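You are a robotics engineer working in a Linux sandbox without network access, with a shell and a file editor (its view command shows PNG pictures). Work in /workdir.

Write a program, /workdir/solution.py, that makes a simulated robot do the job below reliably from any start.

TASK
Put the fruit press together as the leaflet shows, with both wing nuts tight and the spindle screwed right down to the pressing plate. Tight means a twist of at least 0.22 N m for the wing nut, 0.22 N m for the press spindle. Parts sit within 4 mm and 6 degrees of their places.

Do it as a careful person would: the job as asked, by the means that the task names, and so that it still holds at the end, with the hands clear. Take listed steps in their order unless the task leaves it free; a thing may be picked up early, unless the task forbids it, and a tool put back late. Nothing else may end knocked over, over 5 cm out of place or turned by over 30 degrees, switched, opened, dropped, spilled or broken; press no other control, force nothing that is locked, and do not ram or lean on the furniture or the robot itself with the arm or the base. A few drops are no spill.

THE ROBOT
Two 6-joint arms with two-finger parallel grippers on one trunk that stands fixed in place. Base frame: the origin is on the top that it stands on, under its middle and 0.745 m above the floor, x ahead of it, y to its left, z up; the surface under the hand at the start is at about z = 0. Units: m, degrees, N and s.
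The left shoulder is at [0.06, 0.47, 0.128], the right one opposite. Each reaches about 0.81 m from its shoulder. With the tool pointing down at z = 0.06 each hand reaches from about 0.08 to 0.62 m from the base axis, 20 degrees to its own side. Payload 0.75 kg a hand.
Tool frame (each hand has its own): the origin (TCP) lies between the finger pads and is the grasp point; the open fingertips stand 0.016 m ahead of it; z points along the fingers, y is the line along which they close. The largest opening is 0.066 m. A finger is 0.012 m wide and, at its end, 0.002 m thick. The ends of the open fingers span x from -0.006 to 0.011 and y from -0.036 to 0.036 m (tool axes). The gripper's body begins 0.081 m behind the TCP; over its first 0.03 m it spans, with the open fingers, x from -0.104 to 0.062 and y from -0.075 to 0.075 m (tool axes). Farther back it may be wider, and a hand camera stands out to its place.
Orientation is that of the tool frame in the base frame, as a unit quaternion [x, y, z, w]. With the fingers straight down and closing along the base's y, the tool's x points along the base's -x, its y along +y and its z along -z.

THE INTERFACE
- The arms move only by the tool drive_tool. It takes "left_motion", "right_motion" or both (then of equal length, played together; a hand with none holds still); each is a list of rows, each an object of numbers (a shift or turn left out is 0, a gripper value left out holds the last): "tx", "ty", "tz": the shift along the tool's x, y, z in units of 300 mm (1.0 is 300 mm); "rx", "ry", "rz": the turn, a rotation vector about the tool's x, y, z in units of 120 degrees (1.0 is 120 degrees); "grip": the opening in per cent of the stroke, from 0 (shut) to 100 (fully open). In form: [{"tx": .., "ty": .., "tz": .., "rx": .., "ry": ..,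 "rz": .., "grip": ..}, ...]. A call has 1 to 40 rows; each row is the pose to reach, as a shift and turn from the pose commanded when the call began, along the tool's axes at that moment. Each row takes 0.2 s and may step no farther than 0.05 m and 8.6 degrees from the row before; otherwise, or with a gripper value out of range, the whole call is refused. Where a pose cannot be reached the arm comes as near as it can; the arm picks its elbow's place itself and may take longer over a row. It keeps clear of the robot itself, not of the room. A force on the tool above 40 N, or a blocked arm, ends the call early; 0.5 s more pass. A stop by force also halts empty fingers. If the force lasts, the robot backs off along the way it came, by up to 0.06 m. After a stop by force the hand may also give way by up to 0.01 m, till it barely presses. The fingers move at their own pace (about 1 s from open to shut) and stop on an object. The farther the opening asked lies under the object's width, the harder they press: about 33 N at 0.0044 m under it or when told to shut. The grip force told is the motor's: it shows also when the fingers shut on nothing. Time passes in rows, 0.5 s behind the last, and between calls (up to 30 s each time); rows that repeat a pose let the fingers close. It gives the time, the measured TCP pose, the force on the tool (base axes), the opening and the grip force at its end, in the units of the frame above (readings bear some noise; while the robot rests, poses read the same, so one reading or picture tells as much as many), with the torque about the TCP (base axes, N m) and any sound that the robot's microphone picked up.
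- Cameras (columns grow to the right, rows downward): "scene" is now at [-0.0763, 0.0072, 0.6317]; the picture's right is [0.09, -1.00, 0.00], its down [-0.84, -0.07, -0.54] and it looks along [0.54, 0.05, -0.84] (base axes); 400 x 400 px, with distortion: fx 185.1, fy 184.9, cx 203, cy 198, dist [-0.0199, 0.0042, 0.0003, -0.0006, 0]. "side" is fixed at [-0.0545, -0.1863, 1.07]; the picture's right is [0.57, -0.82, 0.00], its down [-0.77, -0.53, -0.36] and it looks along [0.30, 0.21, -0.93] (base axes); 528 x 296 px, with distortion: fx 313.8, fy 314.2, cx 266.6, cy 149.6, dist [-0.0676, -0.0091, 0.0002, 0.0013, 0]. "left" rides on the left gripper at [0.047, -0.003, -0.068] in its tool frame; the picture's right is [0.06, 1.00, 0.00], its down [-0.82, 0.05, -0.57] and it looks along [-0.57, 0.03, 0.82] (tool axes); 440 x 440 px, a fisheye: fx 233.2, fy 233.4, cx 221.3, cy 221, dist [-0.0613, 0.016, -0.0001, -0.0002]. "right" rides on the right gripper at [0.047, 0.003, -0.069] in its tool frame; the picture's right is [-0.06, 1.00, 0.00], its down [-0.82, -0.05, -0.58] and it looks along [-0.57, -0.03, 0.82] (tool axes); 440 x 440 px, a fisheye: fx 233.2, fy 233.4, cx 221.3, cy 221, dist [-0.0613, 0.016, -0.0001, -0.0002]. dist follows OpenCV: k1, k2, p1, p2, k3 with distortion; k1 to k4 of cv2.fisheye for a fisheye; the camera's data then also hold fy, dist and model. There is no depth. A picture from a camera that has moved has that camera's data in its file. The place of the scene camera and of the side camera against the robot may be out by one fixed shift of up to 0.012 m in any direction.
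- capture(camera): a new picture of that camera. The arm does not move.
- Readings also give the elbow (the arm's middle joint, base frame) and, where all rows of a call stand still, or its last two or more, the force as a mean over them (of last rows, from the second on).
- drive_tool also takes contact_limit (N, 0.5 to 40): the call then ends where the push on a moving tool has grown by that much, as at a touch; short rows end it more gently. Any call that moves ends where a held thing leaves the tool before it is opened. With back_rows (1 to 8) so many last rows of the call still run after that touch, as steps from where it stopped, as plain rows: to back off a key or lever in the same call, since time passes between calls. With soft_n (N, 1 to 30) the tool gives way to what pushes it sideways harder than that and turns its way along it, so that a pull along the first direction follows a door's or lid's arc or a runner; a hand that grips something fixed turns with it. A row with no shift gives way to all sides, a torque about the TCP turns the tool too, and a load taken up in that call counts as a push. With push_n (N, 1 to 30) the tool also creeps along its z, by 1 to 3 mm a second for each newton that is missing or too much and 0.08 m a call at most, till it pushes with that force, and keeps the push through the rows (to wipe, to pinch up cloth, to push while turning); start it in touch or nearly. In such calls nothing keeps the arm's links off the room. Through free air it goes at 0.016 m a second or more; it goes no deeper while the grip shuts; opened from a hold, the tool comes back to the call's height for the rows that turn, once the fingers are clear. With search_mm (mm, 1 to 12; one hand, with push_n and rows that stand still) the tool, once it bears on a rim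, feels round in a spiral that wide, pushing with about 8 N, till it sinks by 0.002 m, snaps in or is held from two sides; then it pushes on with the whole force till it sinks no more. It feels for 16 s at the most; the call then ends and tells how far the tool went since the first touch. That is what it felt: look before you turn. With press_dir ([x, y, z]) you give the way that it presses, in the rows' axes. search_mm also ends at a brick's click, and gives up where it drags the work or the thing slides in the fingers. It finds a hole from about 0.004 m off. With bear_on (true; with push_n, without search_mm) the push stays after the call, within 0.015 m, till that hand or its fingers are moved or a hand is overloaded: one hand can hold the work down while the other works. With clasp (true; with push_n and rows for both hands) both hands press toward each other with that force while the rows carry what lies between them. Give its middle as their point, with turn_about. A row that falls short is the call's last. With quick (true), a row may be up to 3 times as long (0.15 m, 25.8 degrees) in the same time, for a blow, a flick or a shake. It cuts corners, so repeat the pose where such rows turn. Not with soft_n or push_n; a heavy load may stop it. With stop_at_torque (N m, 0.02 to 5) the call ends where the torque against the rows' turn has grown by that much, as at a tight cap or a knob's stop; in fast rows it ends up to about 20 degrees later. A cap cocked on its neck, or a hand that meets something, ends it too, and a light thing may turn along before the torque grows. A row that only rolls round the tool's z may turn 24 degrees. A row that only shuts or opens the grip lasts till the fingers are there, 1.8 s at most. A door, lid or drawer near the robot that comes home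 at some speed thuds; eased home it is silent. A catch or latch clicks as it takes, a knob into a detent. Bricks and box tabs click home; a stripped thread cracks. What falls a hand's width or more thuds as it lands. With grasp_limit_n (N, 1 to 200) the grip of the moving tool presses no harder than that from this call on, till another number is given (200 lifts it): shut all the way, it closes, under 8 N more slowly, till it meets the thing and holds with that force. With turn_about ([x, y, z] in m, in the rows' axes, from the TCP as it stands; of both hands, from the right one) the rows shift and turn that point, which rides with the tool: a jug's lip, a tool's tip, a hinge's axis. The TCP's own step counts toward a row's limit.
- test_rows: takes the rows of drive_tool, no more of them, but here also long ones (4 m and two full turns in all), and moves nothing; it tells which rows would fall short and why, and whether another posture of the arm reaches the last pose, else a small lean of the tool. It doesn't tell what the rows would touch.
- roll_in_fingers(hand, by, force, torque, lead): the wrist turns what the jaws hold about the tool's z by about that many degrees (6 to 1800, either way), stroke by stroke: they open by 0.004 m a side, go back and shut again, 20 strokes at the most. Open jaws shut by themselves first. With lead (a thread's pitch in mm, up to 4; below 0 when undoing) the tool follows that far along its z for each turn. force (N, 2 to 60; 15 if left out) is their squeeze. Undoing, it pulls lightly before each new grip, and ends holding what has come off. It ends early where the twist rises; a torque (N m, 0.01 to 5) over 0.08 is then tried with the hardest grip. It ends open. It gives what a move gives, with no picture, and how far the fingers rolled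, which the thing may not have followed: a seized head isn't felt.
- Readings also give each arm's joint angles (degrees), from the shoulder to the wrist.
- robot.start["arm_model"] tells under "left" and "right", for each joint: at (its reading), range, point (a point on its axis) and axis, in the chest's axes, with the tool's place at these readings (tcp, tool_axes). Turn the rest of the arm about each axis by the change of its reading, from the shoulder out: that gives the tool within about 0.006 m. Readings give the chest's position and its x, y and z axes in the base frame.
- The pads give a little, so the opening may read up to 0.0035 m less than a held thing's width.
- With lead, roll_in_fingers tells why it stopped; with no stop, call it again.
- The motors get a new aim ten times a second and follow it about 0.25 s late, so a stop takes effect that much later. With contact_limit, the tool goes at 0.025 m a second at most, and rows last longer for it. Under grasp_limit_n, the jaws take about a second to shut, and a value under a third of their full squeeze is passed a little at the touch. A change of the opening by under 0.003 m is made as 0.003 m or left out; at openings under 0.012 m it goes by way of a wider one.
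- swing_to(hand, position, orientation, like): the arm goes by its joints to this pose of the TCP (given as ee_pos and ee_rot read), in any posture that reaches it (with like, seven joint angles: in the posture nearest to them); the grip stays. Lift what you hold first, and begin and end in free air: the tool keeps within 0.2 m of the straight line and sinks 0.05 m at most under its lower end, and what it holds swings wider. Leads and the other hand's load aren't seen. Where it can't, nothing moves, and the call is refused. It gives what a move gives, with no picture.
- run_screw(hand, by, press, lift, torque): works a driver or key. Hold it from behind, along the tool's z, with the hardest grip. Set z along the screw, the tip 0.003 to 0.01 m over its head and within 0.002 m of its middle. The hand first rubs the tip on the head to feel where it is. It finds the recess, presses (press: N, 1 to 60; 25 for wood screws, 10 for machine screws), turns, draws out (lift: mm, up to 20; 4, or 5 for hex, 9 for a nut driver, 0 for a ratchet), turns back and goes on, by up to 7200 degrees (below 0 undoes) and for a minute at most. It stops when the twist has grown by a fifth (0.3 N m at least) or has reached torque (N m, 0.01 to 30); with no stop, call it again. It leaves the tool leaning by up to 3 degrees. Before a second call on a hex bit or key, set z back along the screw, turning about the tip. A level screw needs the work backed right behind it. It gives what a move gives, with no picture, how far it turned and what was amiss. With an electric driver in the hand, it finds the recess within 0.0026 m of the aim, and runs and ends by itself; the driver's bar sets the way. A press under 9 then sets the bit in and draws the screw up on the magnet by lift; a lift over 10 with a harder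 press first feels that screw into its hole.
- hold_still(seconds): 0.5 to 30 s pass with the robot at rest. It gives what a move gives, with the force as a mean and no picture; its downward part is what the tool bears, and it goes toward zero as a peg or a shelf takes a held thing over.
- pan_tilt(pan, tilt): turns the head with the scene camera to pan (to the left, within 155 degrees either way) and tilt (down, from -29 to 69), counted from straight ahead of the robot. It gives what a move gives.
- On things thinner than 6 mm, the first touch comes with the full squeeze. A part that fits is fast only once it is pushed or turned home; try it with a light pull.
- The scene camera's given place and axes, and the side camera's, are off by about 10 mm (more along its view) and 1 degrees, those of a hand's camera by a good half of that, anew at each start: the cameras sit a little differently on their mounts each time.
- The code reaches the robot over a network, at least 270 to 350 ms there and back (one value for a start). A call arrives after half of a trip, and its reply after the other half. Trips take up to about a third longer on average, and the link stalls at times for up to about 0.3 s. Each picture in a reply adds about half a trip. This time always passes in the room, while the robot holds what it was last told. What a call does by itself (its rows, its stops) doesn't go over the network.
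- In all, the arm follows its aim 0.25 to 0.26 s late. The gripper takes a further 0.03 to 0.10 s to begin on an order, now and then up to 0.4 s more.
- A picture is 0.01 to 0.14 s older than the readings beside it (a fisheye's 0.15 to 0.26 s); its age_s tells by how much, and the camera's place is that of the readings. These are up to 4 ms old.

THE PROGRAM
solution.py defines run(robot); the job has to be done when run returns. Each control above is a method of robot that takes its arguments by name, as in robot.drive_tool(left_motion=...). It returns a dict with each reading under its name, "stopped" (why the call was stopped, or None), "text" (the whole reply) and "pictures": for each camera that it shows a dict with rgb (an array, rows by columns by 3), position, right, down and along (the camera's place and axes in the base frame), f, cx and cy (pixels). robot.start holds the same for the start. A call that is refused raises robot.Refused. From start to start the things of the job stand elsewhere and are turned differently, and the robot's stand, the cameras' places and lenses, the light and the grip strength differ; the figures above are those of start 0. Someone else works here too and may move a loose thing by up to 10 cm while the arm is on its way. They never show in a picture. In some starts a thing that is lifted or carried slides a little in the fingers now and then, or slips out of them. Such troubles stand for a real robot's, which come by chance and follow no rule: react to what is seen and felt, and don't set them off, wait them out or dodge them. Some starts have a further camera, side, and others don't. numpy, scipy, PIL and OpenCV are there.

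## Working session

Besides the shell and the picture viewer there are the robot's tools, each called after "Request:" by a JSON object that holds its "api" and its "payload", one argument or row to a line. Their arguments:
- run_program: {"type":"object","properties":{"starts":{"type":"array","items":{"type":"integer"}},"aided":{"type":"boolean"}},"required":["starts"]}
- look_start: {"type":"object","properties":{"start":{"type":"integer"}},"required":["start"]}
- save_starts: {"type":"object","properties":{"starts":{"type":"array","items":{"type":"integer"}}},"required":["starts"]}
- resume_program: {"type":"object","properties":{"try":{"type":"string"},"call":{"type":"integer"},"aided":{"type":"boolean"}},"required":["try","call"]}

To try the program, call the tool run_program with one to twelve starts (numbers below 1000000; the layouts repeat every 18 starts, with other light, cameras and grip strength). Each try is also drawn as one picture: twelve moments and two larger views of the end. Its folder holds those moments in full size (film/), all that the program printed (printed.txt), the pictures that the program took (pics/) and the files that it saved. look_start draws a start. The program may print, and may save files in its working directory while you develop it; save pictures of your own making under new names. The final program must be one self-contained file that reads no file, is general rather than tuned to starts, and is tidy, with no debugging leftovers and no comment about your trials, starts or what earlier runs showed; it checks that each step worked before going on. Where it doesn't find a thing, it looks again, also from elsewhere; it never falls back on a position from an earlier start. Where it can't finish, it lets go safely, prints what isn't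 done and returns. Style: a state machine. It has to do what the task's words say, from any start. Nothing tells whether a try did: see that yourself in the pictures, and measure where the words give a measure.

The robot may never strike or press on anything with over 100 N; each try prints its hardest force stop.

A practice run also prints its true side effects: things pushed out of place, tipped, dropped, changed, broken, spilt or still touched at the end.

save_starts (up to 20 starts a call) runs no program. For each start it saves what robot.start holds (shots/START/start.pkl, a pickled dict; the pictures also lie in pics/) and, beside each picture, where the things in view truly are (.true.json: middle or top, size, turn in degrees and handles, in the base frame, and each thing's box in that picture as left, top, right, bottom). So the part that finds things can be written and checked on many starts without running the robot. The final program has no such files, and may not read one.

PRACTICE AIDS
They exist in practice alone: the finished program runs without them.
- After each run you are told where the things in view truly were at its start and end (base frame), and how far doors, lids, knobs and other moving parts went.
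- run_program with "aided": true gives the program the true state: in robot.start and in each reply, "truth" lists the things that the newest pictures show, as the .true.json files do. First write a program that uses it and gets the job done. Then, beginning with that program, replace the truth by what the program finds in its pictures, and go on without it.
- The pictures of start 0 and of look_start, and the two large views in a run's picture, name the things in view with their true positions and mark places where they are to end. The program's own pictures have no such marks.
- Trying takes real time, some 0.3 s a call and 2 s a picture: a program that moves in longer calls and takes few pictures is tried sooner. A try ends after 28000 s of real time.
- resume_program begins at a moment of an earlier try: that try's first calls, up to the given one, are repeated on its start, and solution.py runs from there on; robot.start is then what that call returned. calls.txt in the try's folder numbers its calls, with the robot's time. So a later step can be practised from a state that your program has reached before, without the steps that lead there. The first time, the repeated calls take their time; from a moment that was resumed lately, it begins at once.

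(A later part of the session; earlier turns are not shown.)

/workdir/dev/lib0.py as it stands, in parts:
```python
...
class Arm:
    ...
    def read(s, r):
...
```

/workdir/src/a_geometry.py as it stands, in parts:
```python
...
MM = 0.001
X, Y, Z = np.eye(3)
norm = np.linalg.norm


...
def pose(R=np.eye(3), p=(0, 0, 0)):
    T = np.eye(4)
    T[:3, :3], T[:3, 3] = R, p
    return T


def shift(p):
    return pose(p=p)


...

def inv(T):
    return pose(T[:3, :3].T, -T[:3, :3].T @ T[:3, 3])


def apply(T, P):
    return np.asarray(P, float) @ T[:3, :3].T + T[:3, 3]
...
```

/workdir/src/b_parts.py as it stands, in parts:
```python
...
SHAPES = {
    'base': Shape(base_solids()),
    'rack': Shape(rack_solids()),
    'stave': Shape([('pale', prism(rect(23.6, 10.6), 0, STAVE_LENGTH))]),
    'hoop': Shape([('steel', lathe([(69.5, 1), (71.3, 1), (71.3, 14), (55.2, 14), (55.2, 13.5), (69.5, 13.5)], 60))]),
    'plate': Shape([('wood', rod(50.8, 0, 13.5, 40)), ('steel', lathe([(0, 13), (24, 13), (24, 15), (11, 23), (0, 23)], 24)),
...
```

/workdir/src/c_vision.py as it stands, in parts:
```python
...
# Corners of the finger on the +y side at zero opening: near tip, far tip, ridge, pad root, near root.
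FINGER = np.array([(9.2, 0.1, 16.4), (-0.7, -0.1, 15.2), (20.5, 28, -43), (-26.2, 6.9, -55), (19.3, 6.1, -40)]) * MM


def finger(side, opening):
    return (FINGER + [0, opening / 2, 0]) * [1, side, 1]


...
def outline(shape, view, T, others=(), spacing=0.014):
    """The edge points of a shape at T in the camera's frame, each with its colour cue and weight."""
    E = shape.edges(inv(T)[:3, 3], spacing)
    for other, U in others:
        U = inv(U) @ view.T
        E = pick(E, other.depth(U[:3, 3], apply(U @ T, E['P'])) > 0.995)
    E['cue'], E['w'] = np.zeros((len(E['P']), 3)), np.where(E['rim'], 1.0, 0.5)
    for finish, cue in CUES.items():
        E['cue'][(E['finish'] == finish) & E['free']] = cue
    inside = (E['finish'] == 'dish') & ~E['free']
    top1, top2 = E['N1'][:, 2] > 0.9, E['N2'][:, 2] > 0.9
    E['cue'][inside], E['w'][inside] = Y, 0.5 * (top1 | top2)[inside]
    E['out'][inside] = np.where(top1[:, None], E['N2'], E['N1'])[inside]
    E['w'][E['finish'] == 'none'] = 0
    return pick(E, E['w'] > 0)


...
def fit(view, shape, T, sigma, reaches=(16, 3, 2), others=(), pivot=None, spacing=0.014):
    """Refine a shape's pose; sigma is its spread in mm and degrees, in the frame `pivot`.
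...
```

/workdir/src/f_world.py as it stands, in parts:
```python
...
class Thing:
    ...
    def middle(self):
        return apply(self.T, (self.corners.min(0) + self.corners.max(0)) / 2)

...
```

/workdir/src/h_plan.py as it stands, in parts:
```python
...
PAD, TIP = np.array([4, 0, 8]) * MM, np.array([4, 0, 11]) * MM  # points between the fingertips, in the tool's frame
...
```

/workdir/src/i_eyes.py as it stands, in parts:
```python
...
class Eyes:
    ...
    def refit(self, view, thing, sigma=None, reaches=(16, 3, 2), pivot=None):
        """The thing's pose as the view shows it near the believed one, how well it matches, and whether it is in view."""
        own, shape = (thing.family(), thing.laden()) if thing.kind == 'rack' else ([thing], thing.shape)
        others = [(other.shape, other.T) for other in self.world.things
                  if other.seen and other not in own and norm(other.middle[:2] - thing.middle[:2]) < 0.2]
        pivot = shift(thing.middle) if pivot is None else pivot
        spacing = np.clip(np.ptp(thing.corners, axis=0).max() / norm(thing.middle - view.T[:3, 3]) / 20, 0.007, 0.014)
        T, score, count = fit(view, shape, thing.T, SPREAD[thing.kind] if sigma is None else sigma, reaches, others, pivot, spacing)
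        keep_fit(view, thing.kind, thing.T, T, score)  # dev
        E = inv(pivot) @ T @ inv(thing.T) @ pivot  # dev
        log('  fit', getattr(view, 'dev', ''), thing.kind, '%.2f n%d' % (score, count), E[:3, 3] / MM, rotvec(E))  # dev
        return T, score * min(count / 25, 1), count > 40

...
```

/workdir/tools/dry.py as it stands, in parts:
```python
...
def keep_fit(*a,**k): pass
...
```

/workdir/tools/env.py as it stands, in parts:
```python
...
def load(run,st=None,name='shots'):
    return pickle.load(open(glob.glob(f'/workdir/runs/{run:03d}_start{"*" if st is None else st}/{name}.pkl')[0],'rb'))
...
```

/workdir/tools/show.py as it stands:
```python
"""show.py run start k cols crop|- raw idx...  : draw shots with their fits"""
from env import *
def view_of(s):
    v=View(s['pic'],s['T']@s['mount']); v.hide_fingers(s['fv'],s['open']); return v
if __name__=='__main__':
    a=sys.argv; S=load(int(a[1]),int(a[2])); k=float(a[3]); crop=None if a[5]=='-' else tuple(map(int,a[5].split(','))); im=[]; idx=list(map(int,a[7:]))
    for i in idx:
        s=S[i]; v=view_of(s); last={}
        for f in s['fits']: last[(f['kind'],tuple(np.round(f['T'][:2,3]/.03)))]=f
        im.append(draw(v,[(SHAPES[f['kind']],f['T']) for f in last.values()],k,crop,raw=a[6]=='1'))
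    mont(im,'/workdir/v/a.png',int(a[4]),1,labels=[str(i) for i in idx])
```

View /workdir/v/a.png

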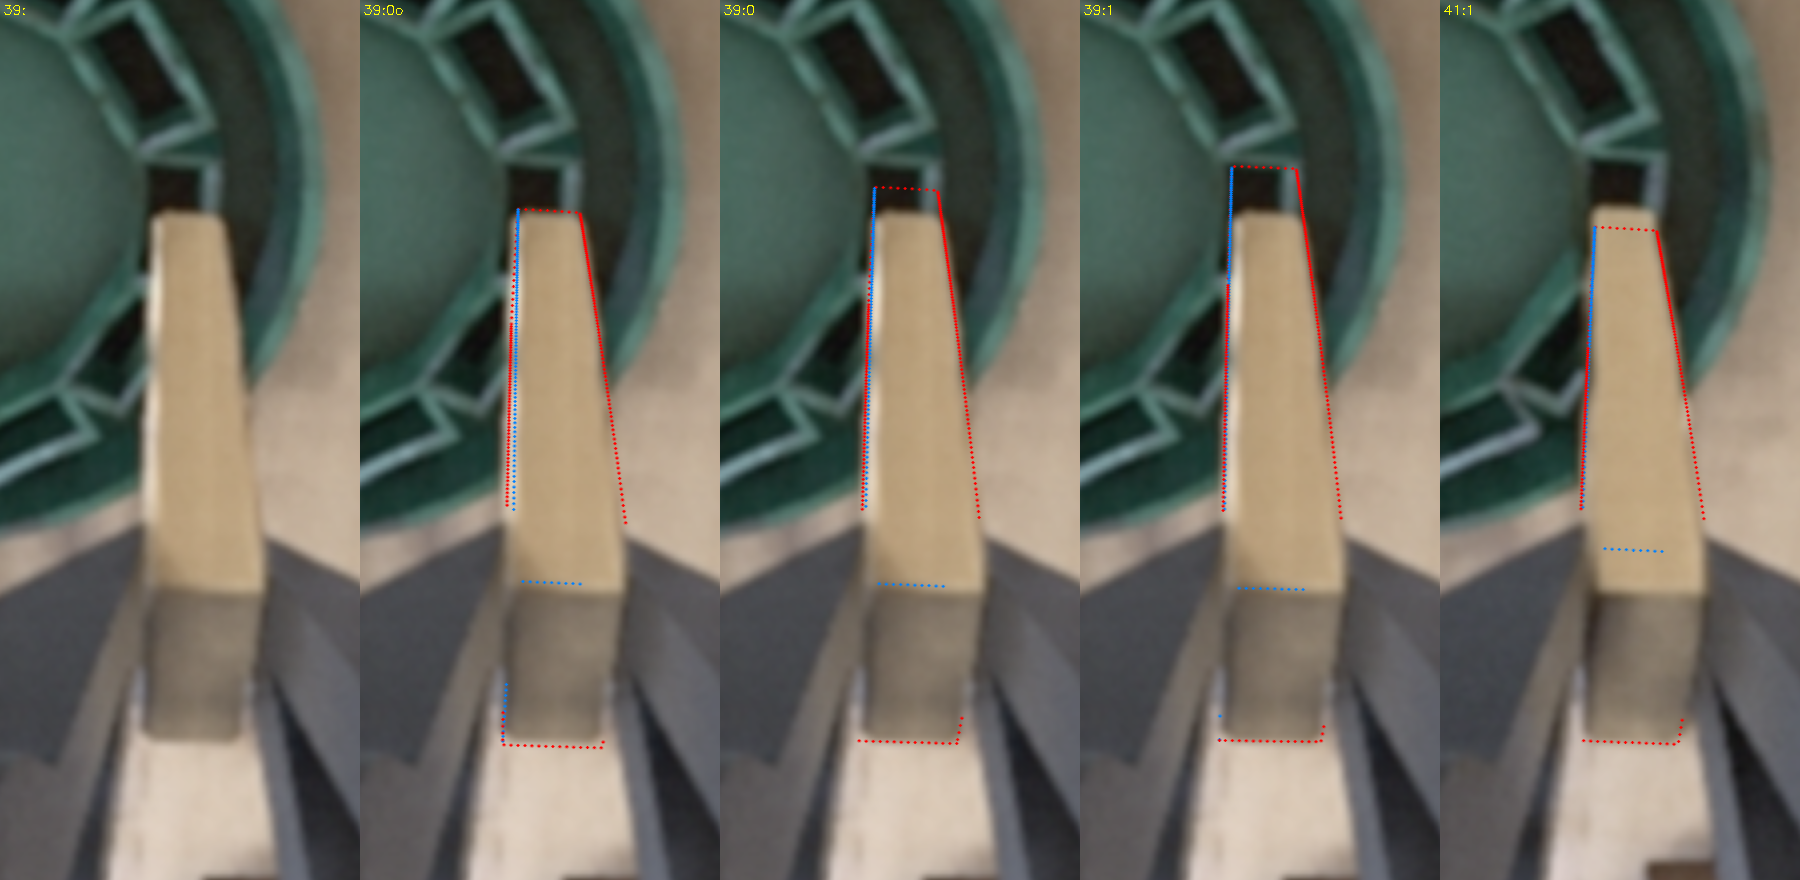

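```bash
cd /workdir; python - <<'EOF'
def sub(p,a,b):
    s=open(p).read(); assert a in s,(p,a); open(p,'w').write(s.replace(a,b))
sub('src/a_geometry.py','''def inv(T):
    return pose(T[:3, :3].T, -T[:3, :3].T @ T[:3, 3])


''','')
sub('src/a_geometry.py','norm = np.linalg.norm\n','norm, inv = np.linalg.norm, np.linalg.inv\n')
sub('src/c_vision.py','''    E['w'][E['finish'] == 'none'] = 0
''','''    E['w'] *= np.minimum(1, EDGE_WORTH / np.bincount(E['index'])[E['index']])
''')
sub('src/c_vision.py','''def finger(side''','''EDGE_WORTH = 8  # the most that one straight edge counts, in points, so that short edges are not outvoted


def finger(side''')
sub('src/c_vision.py','''(19.3, 6.1, -40)]) * MM


EDGE''','''(19.3, 6.1, -40)]) * MM
EDGE''')
sub('src/i_eyes.py',"keep_fit(view, thing.kind, thing.T, T, score)  # dev","keep_fit(view, thing.kind, thing.T, T, score, sigma=sigma, reaches=reaches, pivot=pivot, spacing=spacing, own=[(o.kind, o.T) for o in own], others=[(o.kind, o.T) for o in self.world.things if o.seen and o not in own and norm(o.middle[:2] - thing.middle[:2]) < 0.2])  # dev")
EOF
cat > tools/st1.py <<'EOF'
from show import *
import c_dummy if False else None
EOF
cat > tools/st1.py <<'EOF'
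from show import *
rows=[]
for st in (0,3,4,9,15):
    S=load(14,st)
    for i,s in enumerate(S):
        F=s['fits']
        if len(F)==3 and F[0]['kind']=='stave' and S[i-1]['open']>.05:
            v=view_of(s); T0=F[0]['T0']; pv=s['T']@shift(PAD); out=[]
            for EDGE_WORTH_,sig,re in ((1000,(1.5,1,1,.6,1.5,1),(16,3,2)),(8,(1.5,1,1,.6,1.5,1),(16,3,2)),(8,(1.5,1,1,.6,1.5,1),(8,5,3,2)),(8,(4.5,1,5,.6,6.5,1),(16,3,2))):
                outline.__globals__['EDGE_WORTH']=EDGE_WORTH_
                T,sc,n=fit(v,SHAPES['stave'],T0,sig,re,(),pv)
                out+=[*(T0[:3,:3].T@(T[:3,3]-T0[:3,3])/MM*[np.sign(T0[:3,0]@s['T'][:3,0]),np.sign(T0[:3,1]@s['T'][:3,1]),1]),sc]
            rows.append(out); print(st,i,np.array(out))
R=np.array(rows); print(R.mean(0)); print(R.std(0))
EOF
python tools/st1.py
```

```text
0 53 [-0.75 -1.34 -0.16  0.6  -0.91 -1.31 -1.94  0.59 -0.58 -1.29  0.18  0.53 -1.73 -1.11 -4.85  0.68]
0 75 [-1.31  0.08 -0.83  0.66 -1.27 -0.17  0.05  0.62 -1.28 -0.17  0.04  0.62 -1.64 -0.03 -1.57  0.66]
0 79 [-0.49  0.84  0.39  0.65 -0.69  0.85 -0.15  0.67 -0.7   0.85 -0.21  0.64 -0.8   0.87 -0.43  0.67]
0 102 [-0.09  0.28 -0.72  0.69 -0.57  0.18 -1.1   0.64 -0.58  0.19 -1.12  0.65 -1.01  0.38 -3.62  0.69]
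0 107 [ 1.93 -0.37 -0.13  0.61 -0.44 -0.03 -0.55  0.63 -0.43 -0.03 -0.55  0.64 -0.63  0.02 -0.88  0.65]
0 117 [-1.03  0.29 -1.28  0.63 -0.87  0.29 -0.41  0.6  -0.86  0.28 -0.34  0.6  -1.22  0.4  -1.84  0.62]
0 121 [ 0.08  0.19 -0.49  0.62  3.46 -0.07 -0.07  0.65 -0.07  0.15 -0.27  0.62  3.54 -0.07 -0.41  0.62]
0 125 [ 1.32  1.13 -0.63  0.69  1.49  0.86  0.12  0.64  1.5   0.87  0.13  0.64  3.57  0.87 -2.03  0.64]
0 130 [ 2.32 -0.43  0.13  0.7   2.13 -0.23  0.09  0.58 -0.16 -0.13 -0.2   0.51  6.59  0.09  1.    0.63]
3 22 [-1.23  0.38  0.06  0.69 -1.09  0.42  0.07  0.65 -1.08  0.38  0.11  0.61 -1.4   0.41 -1.34  0.67]
3 27 [-0.66 -0.11  0.1   0.67 -0.78 -0.08 -0.19  0.62 -0.78 -0.09 -0.21  0.63 -1.24  0.09 -1.88  0.66]
3 31 [-1.29 -0.06  0.03  0.64 -1.36 -0.04 -0.11  0.63 -1.36 -0.05 -0.12  0.63 -1.5  -0.04 -0.3   0.61]
3 35 [-1.78 -0.28 -0.26  0.67 -1.5  -0.3   0.16  0.64 -1.5  -0.29  0.16  0.64 -1.64 -0.28 -0.16  0.63]
3 39 [-1.46  0.01 -1.24  0.7  -1.11  0.02 -0.45  0.6  -1.11  0.02 -0.44  0.6  -1.5   0.09 -1.95  0.69]
3 43 [-0.66 -0.05 -0.96  0.69 -0.5   0.26 -0.58  0.67 -0.5   0.27 -0.57  0.67 -0.8   0.34 -1.26  0.68]
3 47 [ 1.65  0.96 -0.29  0.64  1.73  1.12  0.13  0.62  1.74  1.1   0.24  0.61  1.63  1.1  -0.88  0.64]
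3 54 [-0.52  0.93 -0.3   0.68 -0.98  1.45 -0.02  0.52 -0.75  0.61  0.08  0.5   5.9   1.26 -1.15  0.52]
3 58 [-1.59 -0.27 -0.84  0.7  -1.18 -0.07 -0.16  0.64 -1.18 -0.08 -0.15  0.64 -1.66 -0.17 -1.71  0.72]
3 66 [0.75 0.09 0.41 0.51 0.55 0.24 0.43 0.49 0.79 0.26 0.48 0.49 0.48 0.22 0.25 0.49]
3 75 [ 2.48  0.65 -0.29  0.52  2.    0.73 -0.48  0.51  1.94  0.69 -0.49  0.52  6.31  1.22 -0.69  0.55]
3 86 [ 3.62 -0.16  0.3   0.51  2.07 -0.13 -0.12  0.49  1.86 -0.15 -0.1   0.47  6.88  0.51  1.17  0.54]
3 106 [ 2.36 -1.16  0.29  0.41  2.79  0.22  0.29  0.35  1.15  0.25  0.32  0.42  9.64  0.6   2.05  0.45]
3 112 [ 1.17  1.2   0.24  0.54  1.11 -0.24  0.13  0.47  1.11 -0.23  0.13  0.46  0.94 -0.07 -1.38  0.54]
4 22 [-0.    1.05 -0.9   0.65  0.16  0.77 -0.25  0.56  0.15  0.79 -0.43  0.57 -0.26  0.91 -1.65  0.61]
4 29 [-0.37 -0.12 -0.53  0.63 -0.48 -0.18  0.02  0.6  -0.46 -0.18  0.    0.59 -0.63 -0.09 -0.89  0.63]
4 33 [ 0.59 -0.27 -0.33  0.58  0.38 -0.29 -0.22  0.63  0.39 -0.3  -0.2   0.63  0.2  -0.22 -1.24  0.65]
4 37 [-3.08  1.2   1.63  0.51 -6.66  1.12  1.5   0.57 -2.99  1.08  1.67  0.52 -7.42  1.16  1.3   0.59]
4 41 [-0.63 -0.37 -0.8   0.6  -0.44 -0.35 -0.51  0.56 -0.46 -0.35 -0.52  0.56 -1.81 -0.22 -4.18  0.62]
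4 53 [ 1.38 -0.46 -0.74  0.58  1.24 -0.57 -1.13  0.54  1.34 -0.57 -0.19  0.5   0.99 -0.39 -3.31  0.62]
4 57 [ 3.62  1.7  -1.3   0.64  3.6   1.59 -1.27  0.59  1.38  1.58 -1.43  0.6   7.49  1.63 -3.94  0.58]
4 72 [-0.54  0.31 -0.3   0.67 -0.61  0.21 -0.19  0.62 -0.62  0.21 -0.2   0.63  5.21  0.33  0.37  0.67]
4 76 [ 3.8   0.39 -0.09  0.59  3.61  0.35 -0.19  0.62  3.61  0.35 -0.19  0.63  3.76  0.34 -0.59  0.63]
4 84 [-0.58 -0.35 -0.4   0.7  -0.35 -0.18 -0.22  0.66 -0.35 -0.19 -0.23  0.66 -0.76 -0.2  -1.27  0.67]
4 88 [-1.19  0.38  0.01  0.65 -1.33  0.56  0.18  0.64 -1.33  0.56  0.17  0.64 -1.65  0.58 -0.58  0.67]
4 92 [-1.2   0.97  0.08  0.66 -1.39  0.91  0.15  0.63 -1.39  0.92  0.15  0.63 -1.79  0.9  -1.2   0.68]
4 97 [ 1.85 -0.28 -1.39  0.48  2.11 -0.23 -0.92  0.46  2.18 -0.23 -0.92  0.46  1.5  -0.45 -4.34  0.51]
9 36 [ 1.38  0.95 -0.35  0.68  1.48  1.19 -0.28  0.6   1.47  1.2  -0.28  0.6   1.25  1.17 -1.6   0.65]
9 65 [ 2.81  0.41  0.71  0.7   2.44  0.15  0.48  0.63 -1.3  -0.1   0.01  0.65  5.1   0.25  0.94  0.65]
9 71 [ 4.73  0.78  0.43  0.67  4.59  0.69  0.27  0.69 -0.56  0.77 -0.31  0.65  7.18  0.7   1.18  0.66]
9 77 [-1.14  0.98  0.45  0.65 -1.44  0.85  0.05  0.6  -1.44  0.86  0.07  0.61 -1.93  0.89 -1.46  0.64]
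9 81 [-1.43 -0.12 -0.78  0.64 -1.28 -0.13 -0.59  0.62 -1.32 -0.16 -0.66  0.62 -1.62 -0.16 -1.18  0.64]
9 85 [ 4.62 -0.55  0.08  0.59  1.02 -0.09 -0.2   0.47  1.05 -0.1  -0.19  0.47 11.94 -0.69  0.14  0.68]
9 91 [ 0.67 -0.46 -0.23  0.55  0.19 -0.17 -0.08  0.49  0.15 -0.15 -0.12  0.49  4.96  0.18 -0.6   0.53]
9 95 [ 2.14 -0.07 -0.35  0.64 -0.29 -0.04 -0.27  0.62 -0.3  -0.04 -0.29  0.62  5.38 -0.   -0.48  0.61]
9 102 [ 0.99  0.2  -0.16  0.5  -3.58  0.82 -0.57  0.5  -3.55  0.81 -0.55  0.49 -4.41  0.94 -2.02  0.56]
15 39 [ 4.6  -0.77  0.51  0.66 -0.62 -0.49 -0.28  0.64 -0.63 -0.49 -0.31  0.66  9.23 -1.02  1.87  0.64]
15 90 [  0.19  -0.45   1.39   0.61   0.12  -0.64   1.37   0.56   0.19  -0.63   1.44   0.58 -10.38  -0.25  -0.9    0.62]
15 99 [-1.81  1.41 -1.29  0.66 -1.29  1.39 -0.52  0.61 -1.25  1.4  -0.49  0.61 -2.15  1.47 -2.79  0.67]
15 104 [-1.2   0.09 -0.49  0.72 -1.09  0.01 -0.32  0.69 -1.1   0.01 -0.32  0.69 -1.4   0.06 -1.03  0.7 ]
[ 0.51  0.19 -0.24  0.63  0.09  0.23 -0.18  0.59 -0.2   0.21 -0.15  0.59  1.16  0.3  -1.09  0.62]
[1.91 0.66 0.63 0.07 1.94 0.6  0.55 0.07 1.33 0.57 0.5  0.07 4.31 0.61 1.53 0.06]
```

```bash
cd /workdir; ls; ls src tools; wc -l src/*.py
```

```text
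dev
old
pics
runs
shots
solution.py
src
start0
tools
v
src:
a_geometry.py
b_parts.py
c_vision.py
d_kin.py
e_arm.py
f_world.py
g_survey.py
h_plan.py
i_eyes.py
j_hands.py
k_job.py

tools:
bfit.pkl
bfit.py
build.py
cal0.pkl
cal1.pkl
cal1.py
cal2.pkl
cal2.py
cal3.pkl
cal3.py
cal4.py
cal4_0.pkl
cal4_1.pkl
cal4_2.pkl
cal4_3.pkl
cal5.py
cal5_0.pkl
cal5_1.pkl
cal5_2.pkl
cal5_3.pkl
cal6.py
det1.py
det2.py
dry.py
env.py
fake.py
fing.pkl
fing.py
geo.py
ikfit.py
mc.py
mont.py
nut1.py
parts.py
parts2.py
parts3.py
parts4.py
plot.py
sh.py
sh2.py
show.py
shp.py
st1.py
t1.py
t2.py
t3.py
t4.py
t5.py
t6.py
truecam.py
up.py
  179 src/a_geometry.py
   76 src/b_parts.py
  275 src/c_vision.py
   90 src/d_kin.py
  161 src/e_arm.py
  143 src/f_world.py
   53 src/g_survey.py
  175 src/h_plan.py
  127 src/i_eyes.py
  152 src/j_hands.py
  193 src/k_job.py
 1624 total
```

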